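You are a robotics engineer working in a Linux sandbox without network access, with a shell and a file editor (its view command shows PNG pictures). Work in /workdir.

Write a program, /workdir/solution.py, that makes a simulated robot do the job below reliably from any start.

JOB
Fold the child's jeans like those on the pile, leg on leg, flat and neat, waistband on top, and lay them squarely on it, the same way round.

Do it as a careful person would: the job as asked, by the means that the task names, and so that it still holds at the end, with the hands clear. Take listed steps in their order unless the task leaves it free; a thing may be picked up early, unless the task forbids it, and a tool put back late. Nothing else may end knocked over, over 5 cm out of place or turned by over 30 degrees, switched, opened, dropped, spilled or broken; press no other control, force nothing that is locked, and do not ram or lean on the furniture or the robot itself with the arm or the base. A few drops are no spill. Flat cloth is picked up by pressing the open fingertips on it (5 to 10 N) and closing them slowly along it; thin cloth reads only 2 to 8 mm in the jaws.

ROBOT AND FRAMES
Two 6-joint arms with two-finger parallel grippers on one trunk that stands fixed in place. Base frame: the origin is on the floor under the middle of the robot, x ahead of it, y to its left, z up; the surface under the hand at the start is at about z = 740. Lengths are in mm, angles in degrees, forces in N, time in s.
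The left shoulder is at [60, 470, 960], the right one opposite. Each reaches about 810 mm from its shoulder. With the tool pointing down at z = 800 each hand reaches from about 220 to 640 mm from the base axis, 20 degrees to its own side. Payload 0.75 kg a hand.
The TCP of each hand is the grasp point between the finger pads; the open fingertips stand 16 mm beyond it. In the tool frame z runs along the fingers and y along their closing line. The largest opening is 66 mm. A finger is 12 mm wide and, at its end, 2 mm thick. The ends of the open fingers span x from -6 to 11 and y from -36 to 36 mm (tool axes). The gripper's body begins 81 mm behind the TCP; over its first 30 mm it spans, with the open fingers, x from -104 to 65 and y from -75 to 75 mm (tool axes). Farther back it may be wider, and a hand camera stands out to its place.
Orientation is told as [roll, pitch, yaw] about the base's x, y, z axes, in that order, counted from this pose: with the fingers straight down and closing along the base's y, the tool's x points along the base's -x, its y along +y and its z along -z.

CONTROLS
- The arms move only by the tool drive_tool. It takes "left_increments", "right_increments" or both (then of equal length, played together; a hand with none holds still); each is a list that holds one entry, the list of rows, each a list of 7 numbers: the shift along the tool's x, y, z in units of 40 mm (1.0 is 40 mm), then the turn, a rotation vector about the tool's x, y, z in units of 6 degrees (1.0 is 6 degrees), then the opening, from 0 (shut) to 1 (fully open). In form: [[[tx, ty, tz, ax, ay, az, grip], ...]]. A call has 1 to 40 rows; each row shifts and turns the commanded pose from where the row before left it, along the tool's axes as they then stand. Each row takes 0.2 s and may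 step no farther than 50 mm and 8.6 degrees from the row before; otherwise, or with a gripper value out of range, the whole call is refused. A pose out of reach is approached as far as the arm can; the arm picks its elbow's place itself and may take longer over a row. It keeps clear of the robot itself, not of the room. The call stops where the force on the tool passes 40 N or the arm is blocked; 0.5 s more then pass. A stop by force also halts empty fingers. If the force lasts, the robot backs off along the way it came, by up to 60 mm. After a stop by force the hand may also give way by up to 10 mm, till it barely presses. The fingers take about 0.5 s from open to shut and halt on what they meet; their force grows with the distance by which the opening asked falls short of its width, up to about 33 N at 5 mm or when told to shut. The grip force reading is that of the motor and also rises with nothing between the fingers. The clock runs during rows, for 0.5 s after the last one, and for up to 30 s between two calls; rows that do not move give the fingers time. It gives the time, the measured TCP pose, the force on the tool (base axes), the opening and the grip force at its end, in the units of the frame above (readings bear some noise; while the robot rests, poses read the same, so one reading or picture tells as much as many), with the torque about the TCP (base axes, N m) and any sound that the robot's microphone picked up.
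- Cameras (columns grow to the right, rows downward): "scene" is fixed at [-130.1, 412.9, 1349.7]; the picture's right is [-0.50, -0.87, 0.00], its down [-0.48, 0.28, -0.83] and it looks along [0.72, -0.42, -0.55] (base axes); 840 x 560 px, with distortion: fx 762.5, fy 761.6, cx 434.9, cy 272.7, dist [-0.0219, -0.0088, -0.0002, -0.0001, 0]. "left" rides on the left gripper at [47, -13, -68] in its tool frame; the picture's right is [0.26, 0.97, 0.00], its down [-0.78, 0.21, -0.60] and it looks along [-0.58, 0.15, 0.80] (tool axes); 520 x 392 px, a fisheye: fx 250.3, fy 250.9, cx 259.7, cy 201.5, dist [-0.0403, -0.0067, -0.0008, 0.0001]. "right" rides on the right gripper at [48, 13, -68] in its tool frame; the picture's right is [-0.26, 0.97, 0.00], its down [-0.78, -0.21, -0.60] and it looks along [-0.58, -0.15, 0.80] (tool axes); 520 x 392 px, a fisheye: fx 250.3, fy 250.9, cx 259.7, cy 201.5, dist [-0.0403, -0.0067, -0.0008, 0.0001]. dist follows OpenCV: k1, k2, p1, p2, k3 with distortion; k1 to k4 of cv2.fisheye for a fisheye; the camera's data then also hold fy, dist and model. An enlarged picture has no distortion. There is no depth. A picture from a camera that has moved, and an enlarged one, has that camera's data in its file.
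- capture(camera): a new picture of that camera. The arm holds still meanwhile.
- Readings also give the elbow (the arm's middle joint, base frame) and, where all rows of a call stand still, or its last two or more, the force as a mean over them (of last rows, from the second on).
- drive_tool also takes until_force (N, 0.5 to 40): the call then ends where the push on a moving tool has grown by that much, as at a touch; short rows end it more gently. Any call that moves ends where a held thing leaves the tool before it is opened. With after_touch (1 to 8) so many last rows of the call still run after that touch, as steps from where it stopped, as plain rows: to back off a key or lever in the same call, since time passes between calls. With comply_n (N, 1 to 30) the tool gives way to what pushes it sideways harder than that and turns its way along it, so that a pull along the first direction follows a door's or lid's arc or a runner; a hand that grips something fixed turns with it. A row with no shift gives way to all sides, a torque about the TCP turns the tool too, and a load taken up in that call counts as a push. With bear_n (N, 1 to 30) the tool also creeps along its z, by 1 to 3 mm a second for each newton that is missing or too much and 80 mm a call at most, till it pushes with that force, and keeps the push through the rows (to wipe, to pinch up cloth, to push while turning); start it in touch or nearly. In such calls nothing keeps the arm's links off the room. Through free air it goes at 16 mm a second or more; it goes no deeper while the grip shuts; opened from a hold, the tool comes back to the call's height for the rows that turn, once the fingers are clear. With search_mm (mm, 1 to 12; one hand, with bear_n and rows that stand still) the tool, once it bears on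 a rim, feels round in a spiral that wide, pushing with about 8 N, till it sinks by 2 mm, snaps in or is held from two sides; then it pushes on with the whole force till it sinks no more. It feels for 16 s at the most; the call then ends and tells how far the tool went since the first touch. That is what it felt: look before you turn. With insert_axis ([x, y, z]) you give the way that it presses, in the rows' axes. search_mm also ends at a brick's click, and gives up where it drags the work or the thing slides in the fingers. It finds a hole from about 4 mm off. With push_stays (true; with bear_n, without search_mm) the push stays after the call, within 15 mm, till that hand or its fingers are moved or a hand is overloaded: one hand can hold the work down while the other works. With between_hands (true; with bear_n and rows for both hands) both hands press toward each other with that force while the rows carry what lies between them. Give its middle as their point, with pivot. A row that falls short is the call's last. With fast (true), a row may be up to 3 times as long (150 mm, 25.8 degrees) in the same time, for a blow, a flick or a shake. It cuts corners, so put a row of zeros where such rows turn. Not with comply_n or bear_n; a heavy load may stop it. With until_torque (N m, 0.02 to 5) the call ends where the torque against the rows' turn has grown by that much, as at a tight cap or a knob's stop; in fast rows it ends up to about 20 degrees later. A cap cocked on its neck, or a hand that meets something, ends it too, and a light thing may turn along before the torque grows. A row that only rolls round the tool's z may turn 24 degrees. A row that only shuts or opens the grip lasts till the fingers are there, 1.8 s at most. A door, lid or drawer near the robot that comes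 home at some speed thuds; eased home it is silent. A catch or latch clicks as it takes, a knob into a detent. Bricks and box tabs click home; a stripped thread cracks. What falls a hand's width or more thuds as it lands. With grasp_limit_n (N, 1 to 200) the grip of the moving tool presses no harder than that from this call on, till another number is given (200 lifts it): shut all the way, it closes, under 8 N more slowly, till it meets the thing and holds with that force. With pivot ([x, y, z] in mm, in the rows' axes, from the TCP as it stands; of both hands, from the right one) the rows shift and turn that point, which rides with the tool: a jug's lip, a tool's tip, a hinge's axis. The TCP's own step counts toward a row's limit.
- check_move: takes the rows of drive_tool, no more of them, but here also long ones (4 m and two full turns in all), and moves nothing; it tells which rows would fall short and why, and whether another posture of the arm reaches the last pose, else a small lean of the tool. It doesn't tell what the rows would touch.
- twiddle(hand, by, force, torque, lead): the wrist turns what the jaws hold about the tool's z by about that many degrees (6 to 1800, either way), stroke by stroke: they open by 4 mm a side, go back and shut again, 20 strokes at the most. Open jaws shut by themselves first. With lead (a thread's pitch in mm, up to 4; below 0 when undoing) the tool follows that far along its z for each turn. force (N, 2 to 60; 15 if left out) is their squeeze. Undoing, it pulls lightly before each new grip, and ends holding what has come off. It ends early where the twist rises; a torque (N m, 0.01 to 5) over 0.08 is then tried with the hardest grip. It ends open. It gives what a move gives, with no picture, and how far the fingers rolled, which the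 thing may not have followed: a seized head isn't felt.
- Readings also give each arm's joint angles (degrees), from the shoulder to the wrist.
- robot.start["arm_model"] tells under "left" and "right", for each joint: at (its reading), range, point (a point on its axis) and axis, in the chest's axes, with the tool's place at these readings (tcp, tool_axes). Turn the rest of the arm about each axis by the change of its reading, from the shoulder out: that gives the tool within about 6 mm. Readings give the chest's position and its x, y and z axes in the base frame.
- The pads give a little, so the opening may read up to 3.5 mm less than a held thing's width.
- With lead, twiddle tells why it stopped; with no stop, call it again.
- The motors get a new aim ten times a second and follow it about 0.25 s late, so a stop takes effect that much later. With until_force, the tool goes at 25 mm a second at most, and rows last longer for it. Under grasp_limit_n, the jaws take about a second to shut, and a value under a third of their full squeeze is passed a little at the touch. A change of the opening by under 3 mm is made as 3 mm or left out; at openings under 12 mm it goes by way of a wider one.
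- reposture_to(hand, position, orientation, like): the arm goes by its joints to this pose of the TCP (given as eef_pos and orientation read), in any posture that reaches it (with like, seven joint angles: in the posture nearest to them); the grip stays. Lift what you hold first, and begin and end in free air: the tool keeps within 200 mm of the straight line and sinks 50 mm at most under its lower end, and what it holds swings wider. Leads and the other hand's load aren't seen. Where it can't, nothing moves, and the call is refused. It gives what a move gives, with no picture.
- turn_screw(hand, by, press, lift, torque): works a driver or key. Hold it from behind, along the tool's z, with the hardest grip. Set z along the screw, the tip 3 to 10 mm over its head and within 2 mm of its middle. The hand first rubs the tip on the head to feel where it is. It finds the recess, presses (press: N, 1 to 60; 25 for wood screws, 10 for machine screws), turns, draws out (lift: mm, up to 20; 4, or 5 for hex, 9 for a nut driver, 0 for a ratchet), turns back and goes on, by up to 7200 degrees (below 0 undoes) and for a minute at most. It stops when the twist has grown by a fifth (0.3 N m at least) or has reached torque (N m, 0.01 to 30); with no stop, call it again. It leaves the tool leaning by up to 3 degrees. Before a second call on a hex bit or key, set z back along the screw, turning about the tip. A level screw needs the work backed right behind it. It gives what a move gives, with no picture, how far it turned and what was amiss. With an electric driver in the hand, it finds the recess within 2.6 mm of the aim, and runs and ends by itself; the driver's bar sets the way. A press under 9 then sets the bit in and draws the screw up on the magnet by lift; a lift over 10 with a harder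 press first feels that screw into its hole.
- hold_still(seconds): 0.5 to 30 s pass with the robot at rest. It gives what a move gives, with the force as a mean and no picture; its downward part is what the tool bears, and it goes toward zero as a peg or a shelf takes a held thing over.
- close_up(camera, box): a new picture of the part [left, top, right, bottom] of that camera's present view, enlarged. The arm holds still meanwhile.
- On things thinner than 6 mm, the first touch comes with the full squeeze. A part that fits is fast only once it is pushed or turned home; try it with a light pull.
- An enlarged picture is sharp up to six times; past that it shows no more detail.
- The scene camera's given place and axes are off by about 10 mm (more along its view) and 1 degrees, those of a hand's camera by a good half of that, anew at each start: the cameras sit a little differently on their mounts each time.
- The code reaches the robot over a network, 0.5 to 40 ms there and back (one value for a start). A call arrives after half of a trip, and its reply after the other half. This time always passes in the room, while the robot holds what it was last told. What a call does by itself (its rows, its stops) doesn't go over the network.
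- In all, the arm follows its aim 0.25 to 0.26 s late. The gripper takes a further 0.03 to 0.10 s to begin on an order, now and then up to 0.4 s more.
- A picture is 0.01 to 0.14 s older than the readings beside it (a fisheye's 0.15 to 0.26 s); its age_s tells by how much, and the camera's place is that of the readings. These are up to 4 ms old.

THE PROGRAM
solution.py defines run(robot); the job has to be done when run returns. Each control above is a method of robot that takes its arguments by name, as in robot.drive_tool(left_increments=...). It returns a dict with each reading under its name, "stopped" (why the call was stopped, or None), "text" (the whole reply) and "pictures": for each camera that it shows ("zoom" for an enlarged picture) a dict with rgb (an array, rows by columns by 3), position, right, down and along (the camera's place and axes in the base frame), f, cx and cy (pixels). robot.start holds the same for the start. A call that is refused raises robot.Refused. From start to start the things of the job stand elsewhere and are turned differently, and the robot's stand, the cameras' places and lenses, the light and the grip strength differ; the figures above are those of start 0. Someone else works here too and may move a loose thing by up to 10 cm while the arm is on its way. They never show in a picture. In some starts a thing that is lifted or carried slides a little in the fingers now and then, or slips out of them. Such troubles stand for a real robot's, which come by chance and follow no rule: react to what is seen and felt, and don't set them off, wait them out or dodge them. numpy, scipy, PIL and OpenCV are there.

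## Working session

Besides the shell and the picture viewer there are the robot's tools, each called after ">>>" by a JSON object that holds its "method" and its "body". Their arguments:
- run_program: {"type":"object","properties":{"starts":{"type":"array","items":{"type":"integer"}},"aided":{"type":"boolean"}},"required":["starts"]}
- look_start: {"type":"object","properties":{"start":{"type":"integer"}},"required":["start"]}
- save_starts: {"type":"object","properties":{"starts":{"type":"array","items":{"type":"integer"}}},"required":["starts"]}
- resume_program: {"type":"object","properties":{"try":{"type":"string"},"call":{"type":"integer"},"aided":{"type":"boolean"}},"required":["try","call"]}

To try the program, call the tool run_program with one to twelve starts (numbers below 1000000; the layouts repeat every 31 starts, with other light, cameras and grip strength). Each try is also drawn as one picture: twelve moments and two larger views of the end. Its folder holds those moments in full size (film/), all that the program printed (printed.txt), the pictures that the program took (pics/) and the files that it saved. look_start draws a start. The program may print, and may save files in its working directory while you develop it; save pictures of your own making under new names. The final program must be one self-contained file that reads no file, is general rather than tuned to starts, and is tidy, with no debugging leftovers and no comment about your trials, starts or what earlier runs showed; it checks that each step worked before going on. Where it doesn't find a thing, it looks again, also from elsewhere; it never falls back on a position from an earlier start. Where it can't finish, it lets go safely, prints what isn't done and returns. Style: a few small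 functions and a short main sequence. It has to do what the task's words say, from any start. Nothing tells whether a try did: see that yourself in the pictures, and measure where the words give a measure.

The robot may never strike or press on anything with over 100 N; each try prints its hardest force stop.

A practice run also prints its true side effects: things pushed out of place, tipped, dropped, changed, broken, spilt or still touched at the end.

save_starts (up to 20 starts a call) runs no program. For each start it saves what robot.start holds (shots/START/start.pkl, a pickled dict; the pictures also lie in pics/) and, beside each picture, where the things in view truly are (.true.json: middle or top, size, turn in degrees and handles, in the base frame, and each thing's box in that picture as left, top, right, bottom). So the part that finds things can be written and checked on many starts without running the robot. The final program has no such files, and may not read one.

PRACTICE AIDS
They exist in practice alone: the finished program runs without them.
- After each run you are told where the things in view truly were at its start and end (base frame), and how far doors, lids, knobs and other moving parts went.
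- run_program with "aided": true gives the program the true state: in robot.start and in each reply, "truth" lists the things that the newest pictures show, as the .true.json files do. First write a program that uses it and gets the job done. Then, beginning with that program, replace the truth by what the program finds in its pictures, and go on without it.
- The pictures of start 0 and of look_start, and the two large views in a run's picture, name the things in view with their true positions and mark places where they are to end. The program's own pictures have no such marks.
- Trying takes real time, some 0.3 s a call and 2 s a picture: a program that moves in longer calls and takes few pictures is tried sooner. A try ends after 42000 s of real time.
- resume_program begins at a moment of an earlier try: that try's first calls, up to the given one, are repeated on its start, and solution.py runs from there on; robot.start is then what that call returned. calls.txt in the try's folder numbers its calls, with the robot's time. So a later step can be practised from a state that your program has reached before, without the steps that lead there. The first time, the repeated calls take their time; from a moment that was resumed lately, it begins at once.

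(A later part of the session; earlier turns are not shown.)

View /workdir/view/a.png

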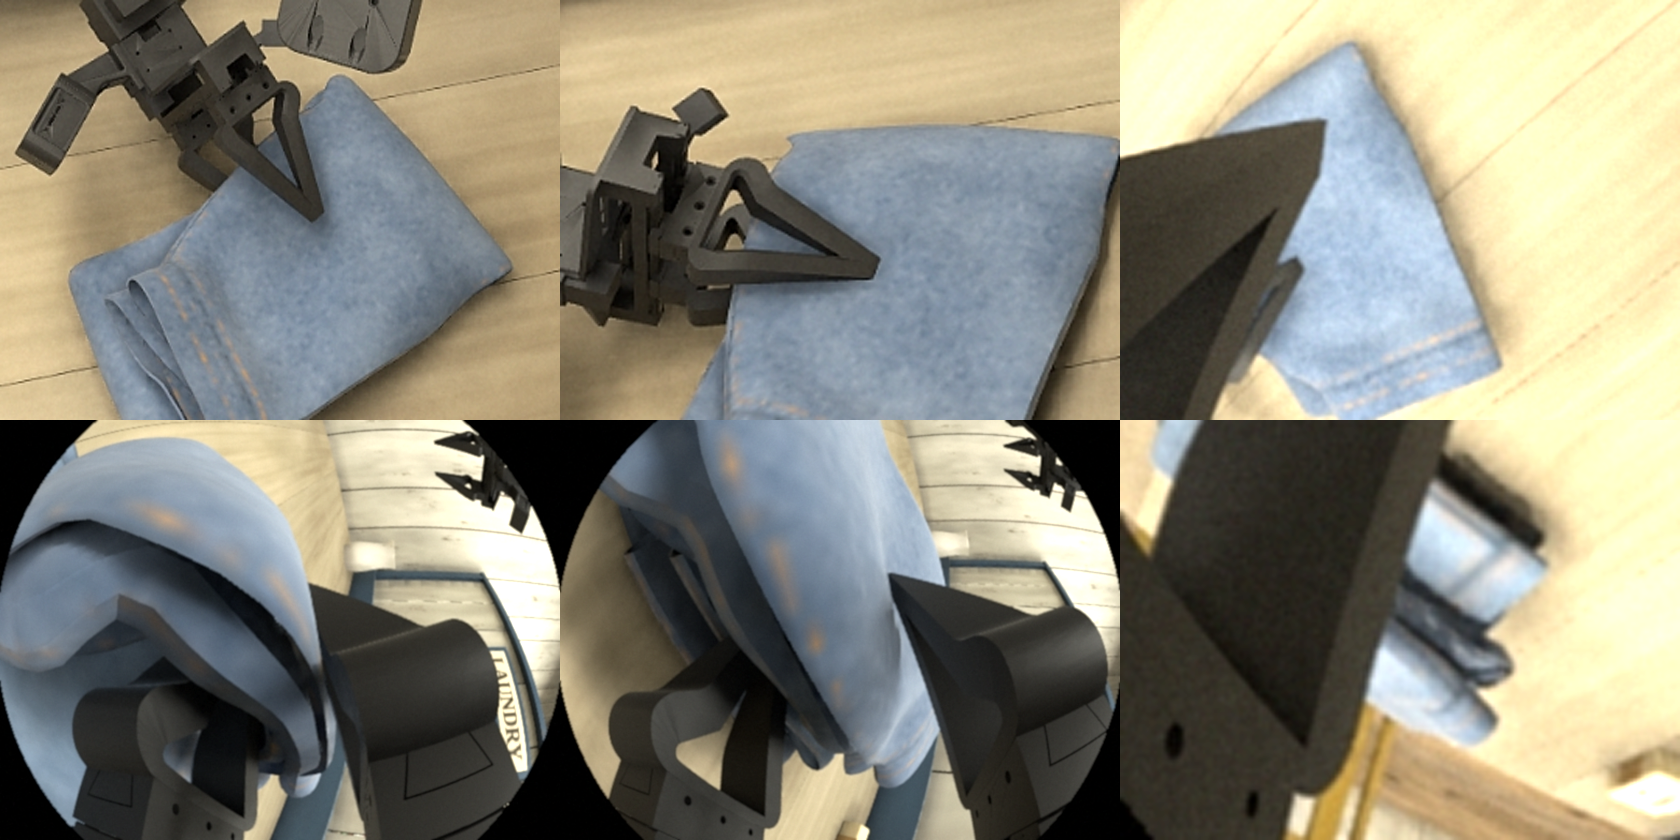

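```bash
cd /workdir; ls dev runs; cat dev/core.py
```

```text
dev:
ba.py
core.py
dbg.py
e1.py
e2.py
e3.py
e4.py
e5.py
e6.py
e7.py
e8.py
grid.py
kin.py
lay.py
lib0.py
lib1.py
mos.py
res.py
sheet.py
show.py
state.py
sv.py
vis.py

runs:
002_start1
004_start0
005_start0
007_start0
007_start31
007_start62
008_start0
008_start124
008_start217
008_start31
008_start310
008_start62
009_start0
009_start124
009_start14
009_start15
009_start155
009_start26
009_start31
009_start62
009_start8
009_start93
010_start0
010_start124
010_start14
010_start15
010_start155
010_start186
010_start217
010_start26
010_start31
010_start62
010_start8
010_start93
011_start155
012_start155
import cv2
import numpy as np
from scipy.linalg import block_diag
from scipy.spatial.transform import Rotation

HANDS = ("left", "right")
TABLE = 740.0
UP = np.array([0.0, 0.0, 1.0])
FINGERS_DOWN = np.diag([-1.0, 1.0, -1.0])
TIP = np.array([3.0, 0.0, 16.0])  # between the fingertips, in the tool frame
TIP_CORNERS = np.array([[8.0, -33.0, 16.0], [8.0, 33.0, 16.0]])  # as a hand's camera sees them
WRIST_TO_TIP = 216.0
# Spread of the unknown errors: six joint zeros, then the camera's turn and shift on its mount.
ERROR_SPREAD = np.r_[np.radians([1.5, 1.5, 1.5, 4, 2, 6, 0.7, 0.7, 0.7]), 5, 5, 5]
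PICTURE_SPREAD = np.r_[np.radians([0.4, 0.4, 0.4]), 1.2, 1.2, 1.2]


class Trouble(Exception):
    """A step that could not be done."""


# ---------------------------------------------------------------- geometry

def vec(*values):
    return np.array(values, float)


def turn(rotation_vector):
    return Rotation.from_rotvec(rotation_vector).as_matrix()


def turn_between(a, b):
    return Rotation.from_matrix(b @ a.T).as_rotvec()


def heading(direction):
    return np.degrees(np.arctan2(direction[1], direction[0]))


def bearing(degrees):
    return vec(np.cos(np.radians(degrees)), np.sin(np.radians(degrees)), 0)


def tool(yaw, lean=0.0, toward=0.0):
    """The tool turned by yaw, its fingers swung out of the vertical by lean toward a heading."""
    return turn(np.radians(lean) * bearing(toward - 90)) @ turn(np.radians(yaw) * UP) @ FINGERS_DOWN


def joint_motions(model, angles, point):
    """How each joint turns and moves a point on the tool (6 x 6), and the tool's pose."""
    rotation, shift, columns = np.eye(3), np.zeros(3), []
    for axis, place, zero, angle in zip(model["axis"], model["point"], model["at"], angles):
        if any(axis):
            axis, place = rotation @ axis, rotation @ place + shift
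            columns.append(np.r_[axis, np.cross(axis, point - model["chest"] - place)])
            step = turn(axis * np.radians(angle - zero))
            rotation, shift = step @ rotation, step @ (shift - place) + place
    pose = rotation @ model["tcp"] + shift + model["chest"], rotation @ np.transpose(model["tool_axes"])
    return np.transpose(columns), pose


# ---------------------------------------------------------------- arms

class Arms:
    """Both arms, moved and read by the true place of their fingertips."""

    def __init__(self, robot):
        self.robot, self.reply = robot, robot.start
        chest = vec(*self.reply["chest position"])
        self.model = {h: dict(robot.start["arm_model"][h], chest=chest) for h in HANDS}
        self.errors = {h: np.zeros(12) for h in HANDS}
        self.grip = {h: 1.0 for h in HANDS}
        self.command, self.goal = {}, {}
        self.start_from_readings()

    def start_from_readings(self):
        for hand in HANDS:
            self.command[hand], self.goal[hand] = self.reading(hand), self.pose(hand)

    def reading(self, hand):
        tilt = Rotation.from_euler("xyz", self.reply[hand + "_orientation"], degrees=True)
        return vec(*self.reply[hand + "_eef_pos"]), tilt.as_matrix() @ FINGERS_DOWN

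    def angles(self, hand):
        return vec(*self.reply[hand + "_joint angles"])

    def width(self, hand):
        return self.reply[hand + "_width"]

    def pose(self, hand):
        tcp, axes = self.reading(hand)
        error = joint_motions(self.model[hand], self.angles(hand), tcp)[0] @ self.errors[hand][:6]
        axes = turn(error[:3]) @ axes
        return tcp + error[3:] + axes @ TIP, axes

    def stretch(self, hand, tip, axes):
        """Distance from the shoulder to the wrist."""
        model = self.model[hand]
        return np.linalg.norm(tip - WRIST_TO_TIP * axes[:, 2] - model["point"][1] - model["chest"])

    def commands_for(self, hand, poses):
        """The TCP commands that bring the fingertips truly to these successive poses."""
        angles, commands = self.angles(hand), []
        moving = [any(axis) for axis in self.model[hand]["axis"]]
        weights = vec(200, 200, 200, 1, 1, 1)
        for tip, axes in poses:
            tcp = tip - axes @ TIP
            for _ in range(3):
                motions, (at, held) = joint_motions(self.model[hand], angles, tcp)
                error = motions @ self.errors[hand][:6]
                miss = (np.r_[turn_between(held, axes), tcp - at] - error) * weights
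                scaled = motions * weights[:, None]
                angles[moving] += np.degrees(np.linalg.solve(scaled.T @ scaled + 200 * np.eye(6), scaled.T @ miss))
            commands.append((tcp - error[3:], turn(-error[:3]) @ axes))
        return commands

    def follow(self, paths, grips=None, **options):
        """Drive each hand through its list of (tip, axes), one a row; tell why it stopped, if so."""
        openings = {h: np.linspace(self.grip[h], (grips or {}).get(h, self.grip[h]), len(paths[h]) + 1) for h in paths}
        self.grip.update(grips or {})
        commands = {h: [self.command[h]] + self.commands_for(h, path) for h, path in paths.items()}
        rows = {h: [] for h in paths}
        for i in range(len(next(iter(paths.values())))):
            steps = {h: (c[i + 1][0] - c[i][0], turn_between(c[i][1], c[i + 1][1])) for h, c in commands.items()}
            parts = int(max(max(np.linalg.norm(s) / 49, np.linalg.norm(t) / 0.148) for s, t in steps.values())) + 1
            for hand, (shift, spin) in steps.items():
                for part in range(parts):
                    axes = turn(spin * part / parts) @ commands[hand][i][1]
                    row = np.r_[shift @ axes / 40, np.degrees(spin) @ axes / 6] / parts
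                    rows[hand].append([*map(float, row), float(openings[hand][i + 1])])
        for hand, path in paths.items():
            self.command[hand], self.goal[hand] = commands[hand][-1], path[-1]
        for first in range(0, len(next(iter(rows.values()))), 40):
            batch = {h + "_increments": [r[first:first + 40]] for h, r in rows.items()}
            self.reply = self.robot.drive_tool(**batch, **options)
            stopped = self.reply["stopped"] or ("out of reach" if "out of reach" in self.reply["text"] else None)
            if stopped:
                for hand in paths:
                    self.command[hand], self.goal[hand] = self.reading(hand), self.pose(hand)
                return stopped
        return None

    def move(self, goals, step=45.0, grips=None, **options):
        """Go straight through each hand's (tip, axes), or list of them, at step mm a row."""
        ways = {h: [self.goal[h]] + (g if isinstance(g, list) else [g]) for h, g in goals.items()}
        paths = {h: [] for h in goals}
        for i in range(1, len(next(iter(ways.values())))):
            legs = {h: (w[i][0] - w[i - 1][0], turn_between(w[i - 1][1], w[i][1])) for h, w in ways.items()}
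            count = int(max(max(np.linalg.norm(s) / step, np.linalg.norm(t) / 0.135) for s, t in legs.values())) + 1
            for hand, (shift, spin) in legs.items():
                tip, axes = ways[hand][i - 1]
                paths[hand] += [(tip + shift * k / count, turn(spin * k / count) @ axes) for k in range(1, count + 1)]
        return self.follow(paths, grips, **options)

    def shift(self, shifts, **options):
        return self.move({h: (self.goal[h][0] + s, self.goal[h][1]) for h, s in shifts.items()}, **options)

    def settle(self, goals):
        """Take out what the soft joints have left between the hands and their goals."""
        trims = {}
        for hand, (tip, axes) in goals.items():
            at, held = self.pose(hand)
            trims[hand] = self.goal[hand][0] + tip - at, axes @ held.T @ self.goal[hand][1]
        return self.move(trims)

    def reposture(self, hand, tip, axes, like):
        """Go by the joints to a pose, in the posture nearest to the angles 'like'."""
        orientation = Rotation.from_matrix(axes @ FINGERS_DOWN).as_euler("xyz", degrees=True)
        self.reply = self.robot.reposture_to(hand=hand, position=(tip - axes @ TIP).tolist(),
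                                             orientation=orientation.tolist(), like=like)
        self.command[hand], self.goal[hand] = self.reading(hand), self.pose(hand)

    def set_grip(self, grips, **options):
        return self.follow({h: [self.goal[h]] for h in grips}, grips, **options)

    def picture(self, hand):
        """A picture of a hand's camera, with how the arm's errors move that camera."""
        picture = self.robot.capture(camera=hand)["pictures"][hand]
        tcp, axes = self.reading(hand)
        joints = joint_motions(self.model[hand], self.angles(hand), picture["position"])[0]
        picture.update(hand=hand, tool=(tcp, axes), layers=colour_layers(picture["rgb"]),
                       motions=np.hstack([joints, block_diag(axes, axes)]))
        picture["error"] = picture["motions"] @ self.errors[hand]
        return picture


# ---------------------------------------------------------------- cameras

def colour_layers(rgb):
    """Per pixel: how much it is denim, its log brightness, and whether it is clear of the dark robot."""
    rgb = rgb.astype(np.float32) + 4
    smooth = cv2.GaussianBlur(rgb, (0, 0), 1)
    blueness, light = np.log(smooth[..., 2] / smooth[..., 0]), smooth.mean(axis=2)
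    clear = light > 0.5 * np.percentile(light, 80)
    denim = np.clip((blueness - np.percentile(blueness[clear], 15) - 0.12) / 0.3, 0, 1)
    clear = cv2.erode(clear.astype(np.uint8), np.ones((5, 5), np.uint8))
    return np.dstack([denim, np.log(rgb.mean(axis=2)), clear]).astype(np.float32)


def project(picture, points, error):
    """Pixels of points in a fisheye picture whose camera is off by error (turn, shift)."""
    axes = turn(error[:3]) @ np.transpose([picture["right"], picture["down"], picture["along"]])
    x, y, z = np.moveaxis((points - picture["position"] - error[3:]) @ axes, -1, 0)
    radius = np.hypot(x, y) + 1e-9
    angle = np.minimum(np.arctan2(radius, z), 1.3)
    scale = angle * np.polyval([*picture["dist"][::-1], 1], angle ** 2) / radius
    return np.stack([picture["cx"] + picture["f"] * x * scale, picture["cy"] + picture["fy"] * y * scale], -1)


def sample(picture, points):
    """The picture's layers at a grid of points, and the rays to them."""
    pixels = project(picture, points, picture["error"]).astype(np.float32)
    layers = cv2.remap(picture["layers"], pixels[..., 0], pixels[..., 1], cv2.INTER_LINEAR)
    return layers, points - picture["position"] - picture["error"][3:]


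def grid(xs, ys, z):
    x, y = np.meshgrid(xs, ys, indexing="ij")
    return np.stack([x, y, np.full(x.shape, float(z))], -1)


def fingertip_pixels(pictures, expected):
    """The corners of the two dark fingertips, which stay put while the scene changes."""
    light = np.percentile([p["rgb"].mean(axis=2) for p in pictures], 70, axis=0)
    found = []
    for (u, v), inward in zip(expected.astype(int) - 50, (0.6, -0.6)):
        window = light[v:v + 120, u:u + 100]
        dark = window < np.percentile(window, [2, 70]).mean()
        _, labels, stats, _ = cv2.connectedComponentsWithStats(dark.astype(np.uint8))
        rows, columns = np.nonzero(labels == 1 + np.argmax(stats[1:, cv2.CC_STAT_AREA]))
        corner = np.argmax(inward * columns - rows)
        found.append([u + columns[corner], v + rows[corner]])
    return np.array(found, float)


def errors_from_fingertips(pictures):
    """Mean and covariance of a hand's errors once its camera has seen the fingertips."""
    picture, (tcp, axes) = pictures[0], pictures[0]["tool"]
    corners, mount = tcp + TIP_CORNERS @ axes.T, picture["motions"] * (np.arange(12) >= 6)
    seen = fingertip_pixels(pictures, project(picture, corners, np.zeros(6))).ravel()
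    mean, prior = np.zeros(12), np.diag(ERROR_SPREAD ** 2)
    for _ in range(3):
        pixels = [project(picture, corners, mount @ (mean + 1e-4 * d)).ravel() for d in np.eye(13, 12, -1)]
        slope = np.transpose(pixels[1:] - pixels[0]) / 1e-4
        gain = prior @ slope.T @ np.linalg.inv(slope @ prior @ slope.T + 2.0 * np.eye(4))
        mean = gain @ (seen - pixels[0] + slope @ mean)
    return mean, prior - gain @ slope @ prior


def table_pattern(picture, points, spacing, blur):
    """Outline and grain of the table as one picture shows them: values, weights, slopes by camera error."""
    layers, rays = sample(picture, points)
    steep = -rays[..., 2] / np.linalg.norm(rays, axis=-1)
    seen = ((layers[..., 2] > 0.99) & (steep > 0.35)).astype(np.float32)

    def smooth(layer, size):
        return cv2.GaussianBlur(layer * seen, (0, 0), size / spacing) / (cv2.GaussianBlur(seen, (0, 0), size / spacing) + 1e-3)

    grain = smooth(layers[..., 1], max(blur / 2, 2)) - smooth(layers[..., 1], 2 * blur + 4)
    values = np.dstack([smooth(layers[..., 0], blur), 6 * grain * (blur < 10)])
    weights = seen * np.clip(2 * cv2.GaussianBlur(seen, (0, 0), blur / spacing) - 1, 0, 1) ** 2 * steep ** 2
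    gx, gy = np.gradient(values, spacing, axis=(0, 1))
    slope = np.stack([gx, gy, -(gx * rays[..., :1] + gy * rays[..., 1:2]) / rays[..., 2:]], -1)
    slopes = -np.concatenate([np.cross(rays[:, :, None], slope), slope], -1)
    return values.ravel(), np.repeat(weights.ravel(), 2), slopes.reshape(-1, 6)


def align(pictures, covariance, blurs):
    """Shift the pictures' camera errors till they agree on the table; return how far each still differs."""
    start = np.concatenate([p["error"] for p in pictures])
    errors, stiffness = start.copy(), np.linalg.inv(covariance)
    for blur in blurs:
        spacing = min(8, max(3, blur * 0.7))
        points = grid(np.arange(200, 760, spacing), np.arange(-230, 560, spacing), TABLE + 5)
        values, weights, slopes = map(np.array, zip(*(table_pattern(p, points, spacing, blur) for p in pictures)))
        differences = values - np.average(values, 0, weights + 1e-9)
        shared = weights * (weights.sum(0) > weights + 0.05)
        misfit = np.sqrt((shared * differences ** 2).sum(1) / (shared.sum(1) + 1e-9))
        weights = weights / (1 + (differences / 0.15) ** 2) * 25 * (spacing / blur) ** 2 + 1e-9
        differences = values - np.average(values, 0, weights)
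        weighted = slopes * weights[..., None]
        common = np.hstack(weighted) / np.sqrt(weights.sum(0))[:, None]
        normal = block_diag(*(weighted.transpose(0, 2, 1) @ slopes)) - common.T @ common
        pull = np.einsum("npk,np->nk", weighted, differences).ravel()
        errors -= np.linalg.solve(normal + stiffness, pull + stiffness @ (errors - start))
        for picture, error in zip(pictures, errors.reshape(-1, 6)):
            picture["error"] = error.copy()
    return misfit


def calibrate(pictures):
    """Each hand's errors from pictures of the same table, and how far the pictures still differ."""
    priors = [errors_from_fingertips([p for p in pictures if p["hand"] == h]) for h in HANDS]
    mean, spread = np.concatenate([m for m, _ in priors]), block_diag(*(c for _, c in priors))
    motions = np.vstack([np.hstack([p["motions"] * (p["hand"] == h) for h in HANDS]) for p in pictures])
    covariance = motions @ spread @ motions.T + np.diag(np.tile(PICTURE_SPREAD ** 2, len(pictures)))
    for picture, error in zip(pictures, (motions @ mean).reshape(-1, 6)):
        picture["error"] = error
    misfit = align(pictures, covariance, [30] * 3 + [14] * 3 + [6] * 4 + [3] * 4)
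    found = np.concatenate([p["error"] for p in pictures]) - motions @ mean
    mean = mean + spread @ motions.T @ np.linalg.solve(covariance, found)
    return dict(zip(HANDS, mean.reshape(2, 12))), misfit


def top_view(pictures, points):
    """Denim share, log brightness and coverage at a grid of points, from the steepest clear views."""
    total, cover = 0, 1e-9
    for picture in pictures:
        layers, rays = sample(picture, points)
        weight = (layers[..., 2] > 0.99) * (rays[..., 2] / np.linalg.norm(rays, axis=-1)) ** 8
        total, cover = total + layers[..., :2] * weight[..., None], cover + weight
    return total[..., 0] / cover, total[..., 1] / cover, cover > 1e-3
```

```bash
cd /workdir; for f in dev/dbg.py dev/sv.py dev/e6.py dev/e7.py dev/e8.py dev/res.py; do echo "#### $f"; cat $f; done
```

```text
#### dev/dbg.py


# ================================================================ dev harness
import pickle, traceback, time
np.set_printoptions(suppress=True, linewidth=250, precision=1)
SAVE = {"pics": [], "marks": {}}
def log(*a):
    with open('log.txt', 'a') as f: print(*a, file=f)
class Proxy:
    def __init__(s, robot):
        s.r = robot; s.start = robot.start; s.Refused = robot.Refused; s.things = {}; s.n = 0; s.note(robot.start)
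    def note(s, rep):
        tr = rep.get('truth')
        if tr:
            for t in (tr['things'] if isinstance(tr, dict) else tr):
                if t['name'] == 'folded jeans' and t['centre'][2] < 770: continue
                old = s.things.get(t['name']); s.things[t['name']] = t
                if t['name'] == 'small jeans' and (old is None or np.abs(np.array(old['own_corners']) - t['own_corners']).max() > 1.5):
                    log('      truth own', np.array(t['own_corners']).astype(int).tolist(), 'box', np.array(t['corners']).astype(int)[:, :2].tolist(), 'top', t['top_z'], 'neck', t.get('neck'))
    def __getattr__(s, name):
        def call(**kw):
            rep = getattr(s.r, name)(**kw); s.n += 1; s.note(rep); return rep
        return call
_follow, _picture = Arms.follow, Arms.picture
def follow(self, paths, grips=None, **options):
    want = {h: p[-1] for h, p in paths.items()}
    stopped = _follow(self, paths, grips, **options); r = self.reply
    for h, (tip, axes) in want.items():
        at, held = self.pose(h)
        log(f"#{self.robot.n} t={r['t']:.1f} {h[0]} goal={tip.round().astype(int).tolist()} off={(at-tip).round().astype(int).tolist()} ang={np.degrees(turn_between(axes,held))} F={np.round(r[h+'_wrist_force']).astype(int).tolist()} w={r[h+'_width']} J={np.round(r[h+'_joint angles']).astype(int)[4:].tolist()}", options or '')
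    for l in r['text'].split('\n'):
        if l and not l.startswith(('left_', 'right_', 'chest', 't:', 'left joints', 'right joints', 'stops so far')): log('   !!', l[:260])
    return stopped
def picture(self, hand):
    p = _picture(self, hand); p['tag'] = SAVE.get('tag', ''); p['t'] = self.reply['t']; p['truth'] = dict(self.robot.things); p['tip'] = self.pose(hand); SAVE['pics'].append(p); return p
Arms.follow, Arms.picture = follow, picture
def tag(name):
    SAVE['tag'] = name; log('==', name)
def run(robot):
    try:
        main(Proxy(robot))
    except Exception:
        log(traceback.format_exc())
    for p in SAVE['pics']: p.pop('layers', None)
    pickle.dump(SAVE, open('log.pkl', 'wb'))
#### dev/sv.py

VIEWS = {
    "left": [(400, 330, 1020, 0, 25, 180), (380, 200, 1020, 0, 30, 180), (340, 300, 900, -50, 0, 0), (500, 400, 900, -90, 0, 0), (540, 250, 870, 60, 0, 0), (520, 330, 850, 0, 15, 0)],
    "right": [(400, -385, 1030, 0, 25, 180), (320, -120, 975, 0, 15, 180), (330, -150, 900, 50, 0, 0), (480, -230, 900, 90, 0, 0), (470, -120, 900, -60, 0, 0), (540, -150, 870, 0, 20, 0)]}

def look(arms, views):
    goals = {h: (vec(*v[:3]), tool(*v[3:])) for h, v in views.items()}
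    arms.move({h: [g, g] for h, g in goals.items()})
    return [arms.picture(h) for h in views]

def survey(arms):
    pictures = [arms.picture(h) for h in HANDS]
    for views in zip(*VIEWS.values()):
        pictures += look(arms, dict(zip(HANDS, views)))
    t0 = time.process_time()
    errors, misfit = calibrate(pictures)
    for h in HANDS:
        tip, axes = arms.pose(h); arms.errors[h] = errors[h]; tip2, axes2 = arms.pose(h)
        arms.goal[h] = arms.goal[h][0] + tip2 - tip, axes2 @ axes.T @ arms.goal[h][1]
        log(h, 'errors', np.degrees(errors[h][:9]), errors[h][9:])
    log('misfit', (misfit * 100).astype(int), 'cpu', time.process_time() - t0)
    return pictures

#### dev/e6.py

def leaning(arms, hand, tip, across):
    """Tool closing along the heading 'across', leaning along the edge just enough to reach; None if it can't."""
    radial = heading(tip - arms.model[hand]["point"][1])
    yaw = across - 90 if np.cos(np.radians(across - 90 - radial)) > 0 else across + 90
    for lean in range(0, 42, 2):
        if arms.stretch(hand, tip, tool(yaw, lean, yaw)) < 580: return yaw, lean

BASE = dict(l=(130, 132, 18), r=(605, 148, -45), H=105, rows=6, rel=0, z=25)
VAR = {340.5: {}, 342.5: dict(r=(602, 140, -90)), 336.2: dict(r=(590, 150, -30), l=(60, 105, 18)), 427.0: dict(r=(585, 128, -45), l=(175, 140, 0)),
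       441.3: dict(H=130, rel=15), 405.1: dict(rows=12, H=90), 347.1: dict(r=(602, 150, -90), l=(35, 90, 45), H=130), 339.4: dict(r=(612, 155, -45), l=(130, 140, 18), z=45, map=1)}

def body_map(arms, robot):
    out = []
    def ask(hand, poses):
        p0, R0 = arms.command[hand]; rows = []
        for tip, R in poses:
            p = tip - R @ TIP; rows.append([*map(float, (p - p0) @ R0 / 40), *map(float, np.degrees(turn_between(R0, R)) @ R0 / 6), 1.0]); p0, R0 = p, R
        try: return robot.check_move(**{hand + '_increments': [rows]})['text']
        except robot.Refused as e: return 'REFUSED ' + str(e)
    for hand, ys in (('left', (150, 300, 420)), ('right', (-400, -220, -60))):
        for y in ys:
            for yaw in (-90, -45, 0, 45, 90, 135):
                for lean in (-20, 0, 20):
                    R = tool(yaw, lean, 0); out.append((hand, y, yaw, lean, ask(hand, [(vec(380, y, 900), R), (vec(380, y, 760), R), (vec(100, y, 760), R)])))
    for y in (-200, -100, 0, 100):
        for hd in (0, 20, 40, 60):
            for side in (90, -90):
                R = tool(hd + side, 55, hd); out.append(('scoop', y, hd, side, ask('right', [(vec(450, y, 900), tool(hd + side)), (vec(520, y, 770), R), (vec(200, y, 770), R)])))
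    SAVE['map'] = out

def main(robot):
    arms = Arms(robot); c = dict(BASE, **VAR.get(robot.start['left_eef_pos'][0], {})); log(c)
    if c.get('map'): body_map(arms, robot)
    tag('survey'); survey(arms)
    K = np.array(robot.things['small jeans']['own_corners'])[:, :2]
    O = (K[2] + K[3]) / 2; U = (K[0] + K[1]) / 2 - O; U /= np.linalg.norm(U); W = vec(-U[1], U[0])
    P = lambda u, v, z: vec(*(O + u * U + v * W), TABLE + z)
    az = heading(W); G = {'left': c['l'], 'right': c['r']}; S = {}
    for h, (u, v, a) in G.items():
        for _ in range(12):
            found = leaning(arms, h, P(u, v, 0) + 33 * bearing(az + a), az + a)
            if found: break
            a += 5 if h == 'left' else -5
        S[h] = (u, v, a, *found); log(h, S[h])
    at = lambda z, out: {h: (P(u, v, z) + out * bearing(az + a), tool(yaw, lean, yaw)) for h, (u, v, a, yaw, lean) in S.items()}
    tag('grasp')
    arms.move({h: [at(80, 33)[h], at(30, 33)[h]] for h in G}); arms.settle(at(30, 33))
    [arms.picture(h) for h in HANDS]
    arms.shift({h: -33 * UP for h in G}, step=12)
    arms.shift({h: -33 * bearing(az + S[h][2]) for h in G}, step=33.1 / c['rows'], grips={h: 0.0 for h in G})
    arms.follow({h: [arms.goal[h]] * 3 for h in G})
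    [arms.picture(h) for h in HANDS]
    tag('arc'); paths = {}; N = 16
    for h, (u, v, a, yaw, lean) in S.items():
        H = 0.92 * v if h == 'left' else c['H']; paths[h] = []
        for s in np.arange(1, N + 1) / N:
            k = np.clip((s - 0.15) / 0.65, 0, 1)
            R = turn(np.radians(c['rel'] * s) * bearing(az - 90)) @ tool(yaw - 2 * a * k, lean * max(0, 1 - 2 * s), yaw)
            slack = 8 * np.sin(np.pi * s) * (1 if h == 'left' else -1)
            paths[h].append((P(u + slack, v * np.cos(np.pi * s), H * np.sin(np.pi * s) + c['z'] * s * s + 6 * (1 - s)), R))
    arms.follow({h: p[:8] for h, p in paths.items()}); robot.capture(camera='scene')
    arms.follow({h: p[8:] for h, p in paths.items()}); arms.settle({h: p[-1] for h, p in paths.items()})
    robot.capture(camera='scene'); [arms.picture(h) for h in HANDS]
    tag('release')
    arms.set_grip({h: 1.0 for h in G})
    arms.shift({h: 80 * UP for h in G}, step=30)
    tag('after')
    look(arms, dict(left=(340, 330, 1000, 0, 25, 180), right=(300, -120, 960, 0, 18, 180)))
    look(arms, dict(left=(340, 130, 980, 0, 22, 180), right=(400, -200, 900, 90, 0, 0)))
    robot.capture(camera='scene')
#### dev/e7.py

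def arc(start, end, height, count):
    return [start + (end - start) * (1 - np.cos(np.pi * s)) / 2 + UP * height * np.sin(np.pi * s) for s in np.arange(1, count + 1) / count]

def reach(arms, hand, tip, axes):
    """Lean the tool away from its shoulder just enough to reach."""
    away = heading(tip - arms.model[hand]["point"][1])
    for lean in range(0, 50, 2):
        leaned = turn(np.radians(lean) * bearing(away - 90)) @ axes
        if arms.stretch(hand, tip, leaned) < 580: break
    return tip, leaned

def views(arms, robot, name, left=(340, 330, 1000, 0, 25, 180), right=(300, -120, 960, 0, 18, 180)):
    tag(name); look(arms, {h: v for h, v in dict(left=left, right=right).items() if v}); robot.capture(camera='scene')

def main(robot):
    arms = resumed(robot); robot.capture(camera='left')
    K = np.array(robot.things['small jeans']['own_corners']); hem, waist = K[0] * [1, 1, 0], K[3] * [1, 1, 0]
    U = bearing(heading(hem - waist) + 5.5); W = bearing(heading(U) + 90); O = waist + 125 * W + TABLE * UP
    az = heading(W); log('az', az, 'O', O)
    spots = {'left': (O + 45 * U - 70 * W, -U), 'right': (O + 602 * U - 135 * W, U)}
    at = lambda z: {h: (p + 33 * d + z * UP, tool(az)) for h, (p, d) in spots.items()}
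    tag('pinch')
    arms.move({h: [at(90)[h], at(35)[h]] for h in HANDS}); arms.settle(at(35)); [arms.picture(h) for h in HANDS]
    arms.shift({h: -33 * UP for h in HANDS}, step=12)
    arms.shift({h: -40 * d for h, (p, d) in spots.items()}, step=4.01, grips={h: 0.0 for h in HANDS}, grasp_limit_n=15)
    arms.follow({h: [arms.goal[h]] * 2 for h in HANDS}); [arms.picture(h) for h in HANDS]; robot.capture(camera='scene')
    tag('carry')
    phi = 25; n = bearing(phi); U2 = bearing(phi - 90); C = vec(420, 150, TABLE)
    O2 = C - 349 * U2 + 93 * n
    Q = lambda u, v, z, s=0: O2 + (u + s) * U2 - v * n + z * UP
    arms.move({'left': [(spots['left'][0] + 30 * UP, tool(az)), (Q(45, 70, 30, 130), tool(phi)), (Q(45, 70, 20, 130), tool(phi))],
               'right': [(spots['right'][0] + 40 * UP, tool(az)), (Q(602, 135, 70, 130) - 8 * U2, tool(phi)), (Q(602, 135, 70, 130), tool(phi))]}, step=25)
    robot.capture(camera='scene')
    tag('fold2')
    path = [reach(arms, 'right', p, tool(phi)) for p in arc(Q(602, 135, 40, 130), Q(2 * 468 - 602, 122, 28, 130), 80, 14)[1:]]
    arms.follow({'right': path}); arms.settle({'right': path[-1]}); robot.capture(camera='scene'); arms.picture('right')
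    arms.set_grip({'right': 1.0}); arms.shift({'right': 80 * UP}, step=30)
    views(arms, robot, 'after2', None, (350, -60, 960, 20, 5, 180))
    tag('fold3')
    arms.move({'left': (Q(45, 70, 25), tool(phi))}, step=20)
    path = [reach(arms, 'left', p, tool(phi)) for p in arc(Q(45, 70, 25), Q(2 * 230 - 45, 70, 40), 135, 18)]
    arms.follow({'left': path[:9]}); robot.capture(camera='scene'); arms.follow({'left': path[9:]})
    arms.settle({'left': path[-1]}); robot.capture(camera='scene'); arms.picture('left')
    arms.set_grip({'left': 1.0}); arms.shift({'left': 80 * UP}, step=30)
    views(arms, robot, 'after3', (380, 190, 1000, 0, 22, 180), (330, -60, 900, 60, 0, 0))
#### dev/e8.py

def main(robot):
    arms = resumed(robot) if 'right_eef_pos' in robot.start else None
    box = lambda: np.array(robot.things['small jeans']['corners'])[:, :2]
    def see():
        arms.picture('left'); arms.picture('right'); robot.capture(camera='scene')
    arms.move({'left': [(vec(400, 230, 980), tool(-30, 15, 150))] * 2}); arms.picture('left')
    B = box(); A = B[np.argsort(B @ bearing(25)[:2])[:2]]; A = A[np.argsort(A[:, 1])]
    hd = heading(A[1] - A[0]) - 90; n = bearing(hd); E = vec(*A.mean(0), TABLE); log('hd', hd, 'edge', E)
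    T = lambda h, t: tool(h - 90, t, h)
    low = lambda d, z, t=57: (E + d * n + z * UP + 36 * (np.cos(np.radians(t)) * n + np.sin(np.radians(t)) * UP), T(hd, t))
    tag('scoop')
    arms.reposture('right', *low(-10, 90), [75, 54, 0, 75, 100, -37, 19]); log(arms.reply['text'][-600:])
    arms.move({'right': low(-20, 15)}, step=25); arms.settle({'right': low(-20, 15)}); see()
    arms.shift({'right': -19 * UP}, step=10)
    arms.shift({'right': 45 * n}, step=10); see()
    arms.shift({'right': 35 * n}, step=10); see()
    moved = (box().mean(0) - B.mean(0)) @ n[:2]; log('moved', moved)
    if moved > 30:
        tag('backstop')
        C = vec(*box().mean(0), TABLE) + 45 * n + 40 * bearing(hd + 90)
        R = tool(hd); 
        for lean in range(0, 45, 2):
            R = tool(hd, lean, hd)
            if arms.stretch('left', C, R) < 580: break
        arms.move({'left': [(C + 120 * UP, R), (C + 12 * UP, R)]}, step=30); robot.capture(camera='scene')
        arms.shift({'right': moved * n}, step=10); see()
        arms.set_grip({'right': 0.0}, grasp_limit_n=20); see()
        arms.move({'left': [(C + 120 * UP, R), (vec(400, 230, 980), tool(-30, 15, 150))]})
    else:
        arms.set_grip({'right': 0.0}, grasp_limit_n=20); see()
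    tag('drag')
    G = arms.goal['right'][0]; pile = vec(424, -385, 792)
    arms.move({'right': [(vec(G[0], G[1] - 20, 790), T(hd + 10, 68)), (vec(G[0], G[1] - 100, 800), T(56, 70)), (vec(410, -80, 805), T(73, 70))], 'left': [arms.goal['left'], arms.goal['left'], (vec(400, 60, 980), tool(-60, 10, 120))]}, step=20); see()
    arms.move({'right': [(vec(420, -190, 850), T(84, 70)), (vec(424, -300, 860), T(90, 70))]}, step=20); see()
    final = (pile + vec(0, -93 + 42, 22), T(90, 70))
    arms.move({'right': [(vec(424, -390, 850), T(90, 70)), final]}, step=20); arms.settle({'right': final}); see()
    tag('release')
    arms.shift({'right': 8 * UP}, step=4, grips={'right': 0.6}); see()
    arms.shift({'right': vec(0, -75, 5)}, step=15); arms.shift({'right': 120 * UP}, grips={'right': 1.0})
    tag('end')
    arms.reposture('right', vec(400, -385, 1030), tool(0, 25, 180), [14, 20, 0, 70, 0, 110, 14]); arms.move({'right': [arms.goal['right']] * 2}); see()
#### dev/res.py
# res.py RUN_START -> dev/state.py with the arm model and calibration, for resumed tries
import sys,pickle,re,numpy as np
d='/workdir/runs/'+sys.argv[1]; s=d.split('start')[-1]
S=pickle.load(open(d+'/log.pkl','rb'))
if 'state' in S: st=S['state']
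else:
    st=dict(arm_model=pickle.load(open(f'/workdir/shots/{s}/start.pkl','rb'))['arm_model'],errors={})
    for h in('left','right'):
        p=[p for p in S['pics'] if p['hand']==h and p['tag']!='survey']
        st['errors'][h]=np.linalg.lstsq(np.vstack([q['motions'] for q in p]),np.concatenate([q['error'] for q in p]),rcond=1e-9)[0].tolist()
    st['things']=S['pics'][-1]['truth']
open('/workdir/dev/state.py','w').write('\nSTATE = '+repr(st)+'''
def resumed(robot):
    robot.start = dict(robot.start, arm_model=STATE['arm_model']); arms = Arms(robot); SAVE['state'] = STATE
    robot.things = dict(STATE['things'], **robot.things)
    arms.errors = {h: np.array(e) for h, e in STATE['errors'].items()}; arms.start_from_readings()
    arms.grip = {h: 1.0 if arms.width(h) > 40 else 0.0 for h in HANDS}
    return arms
''')
print({h:np.round(np.r_[np.degrees(e[:9]),e[9:]],1).tolist() for h,e in st['errors'].items()})
```

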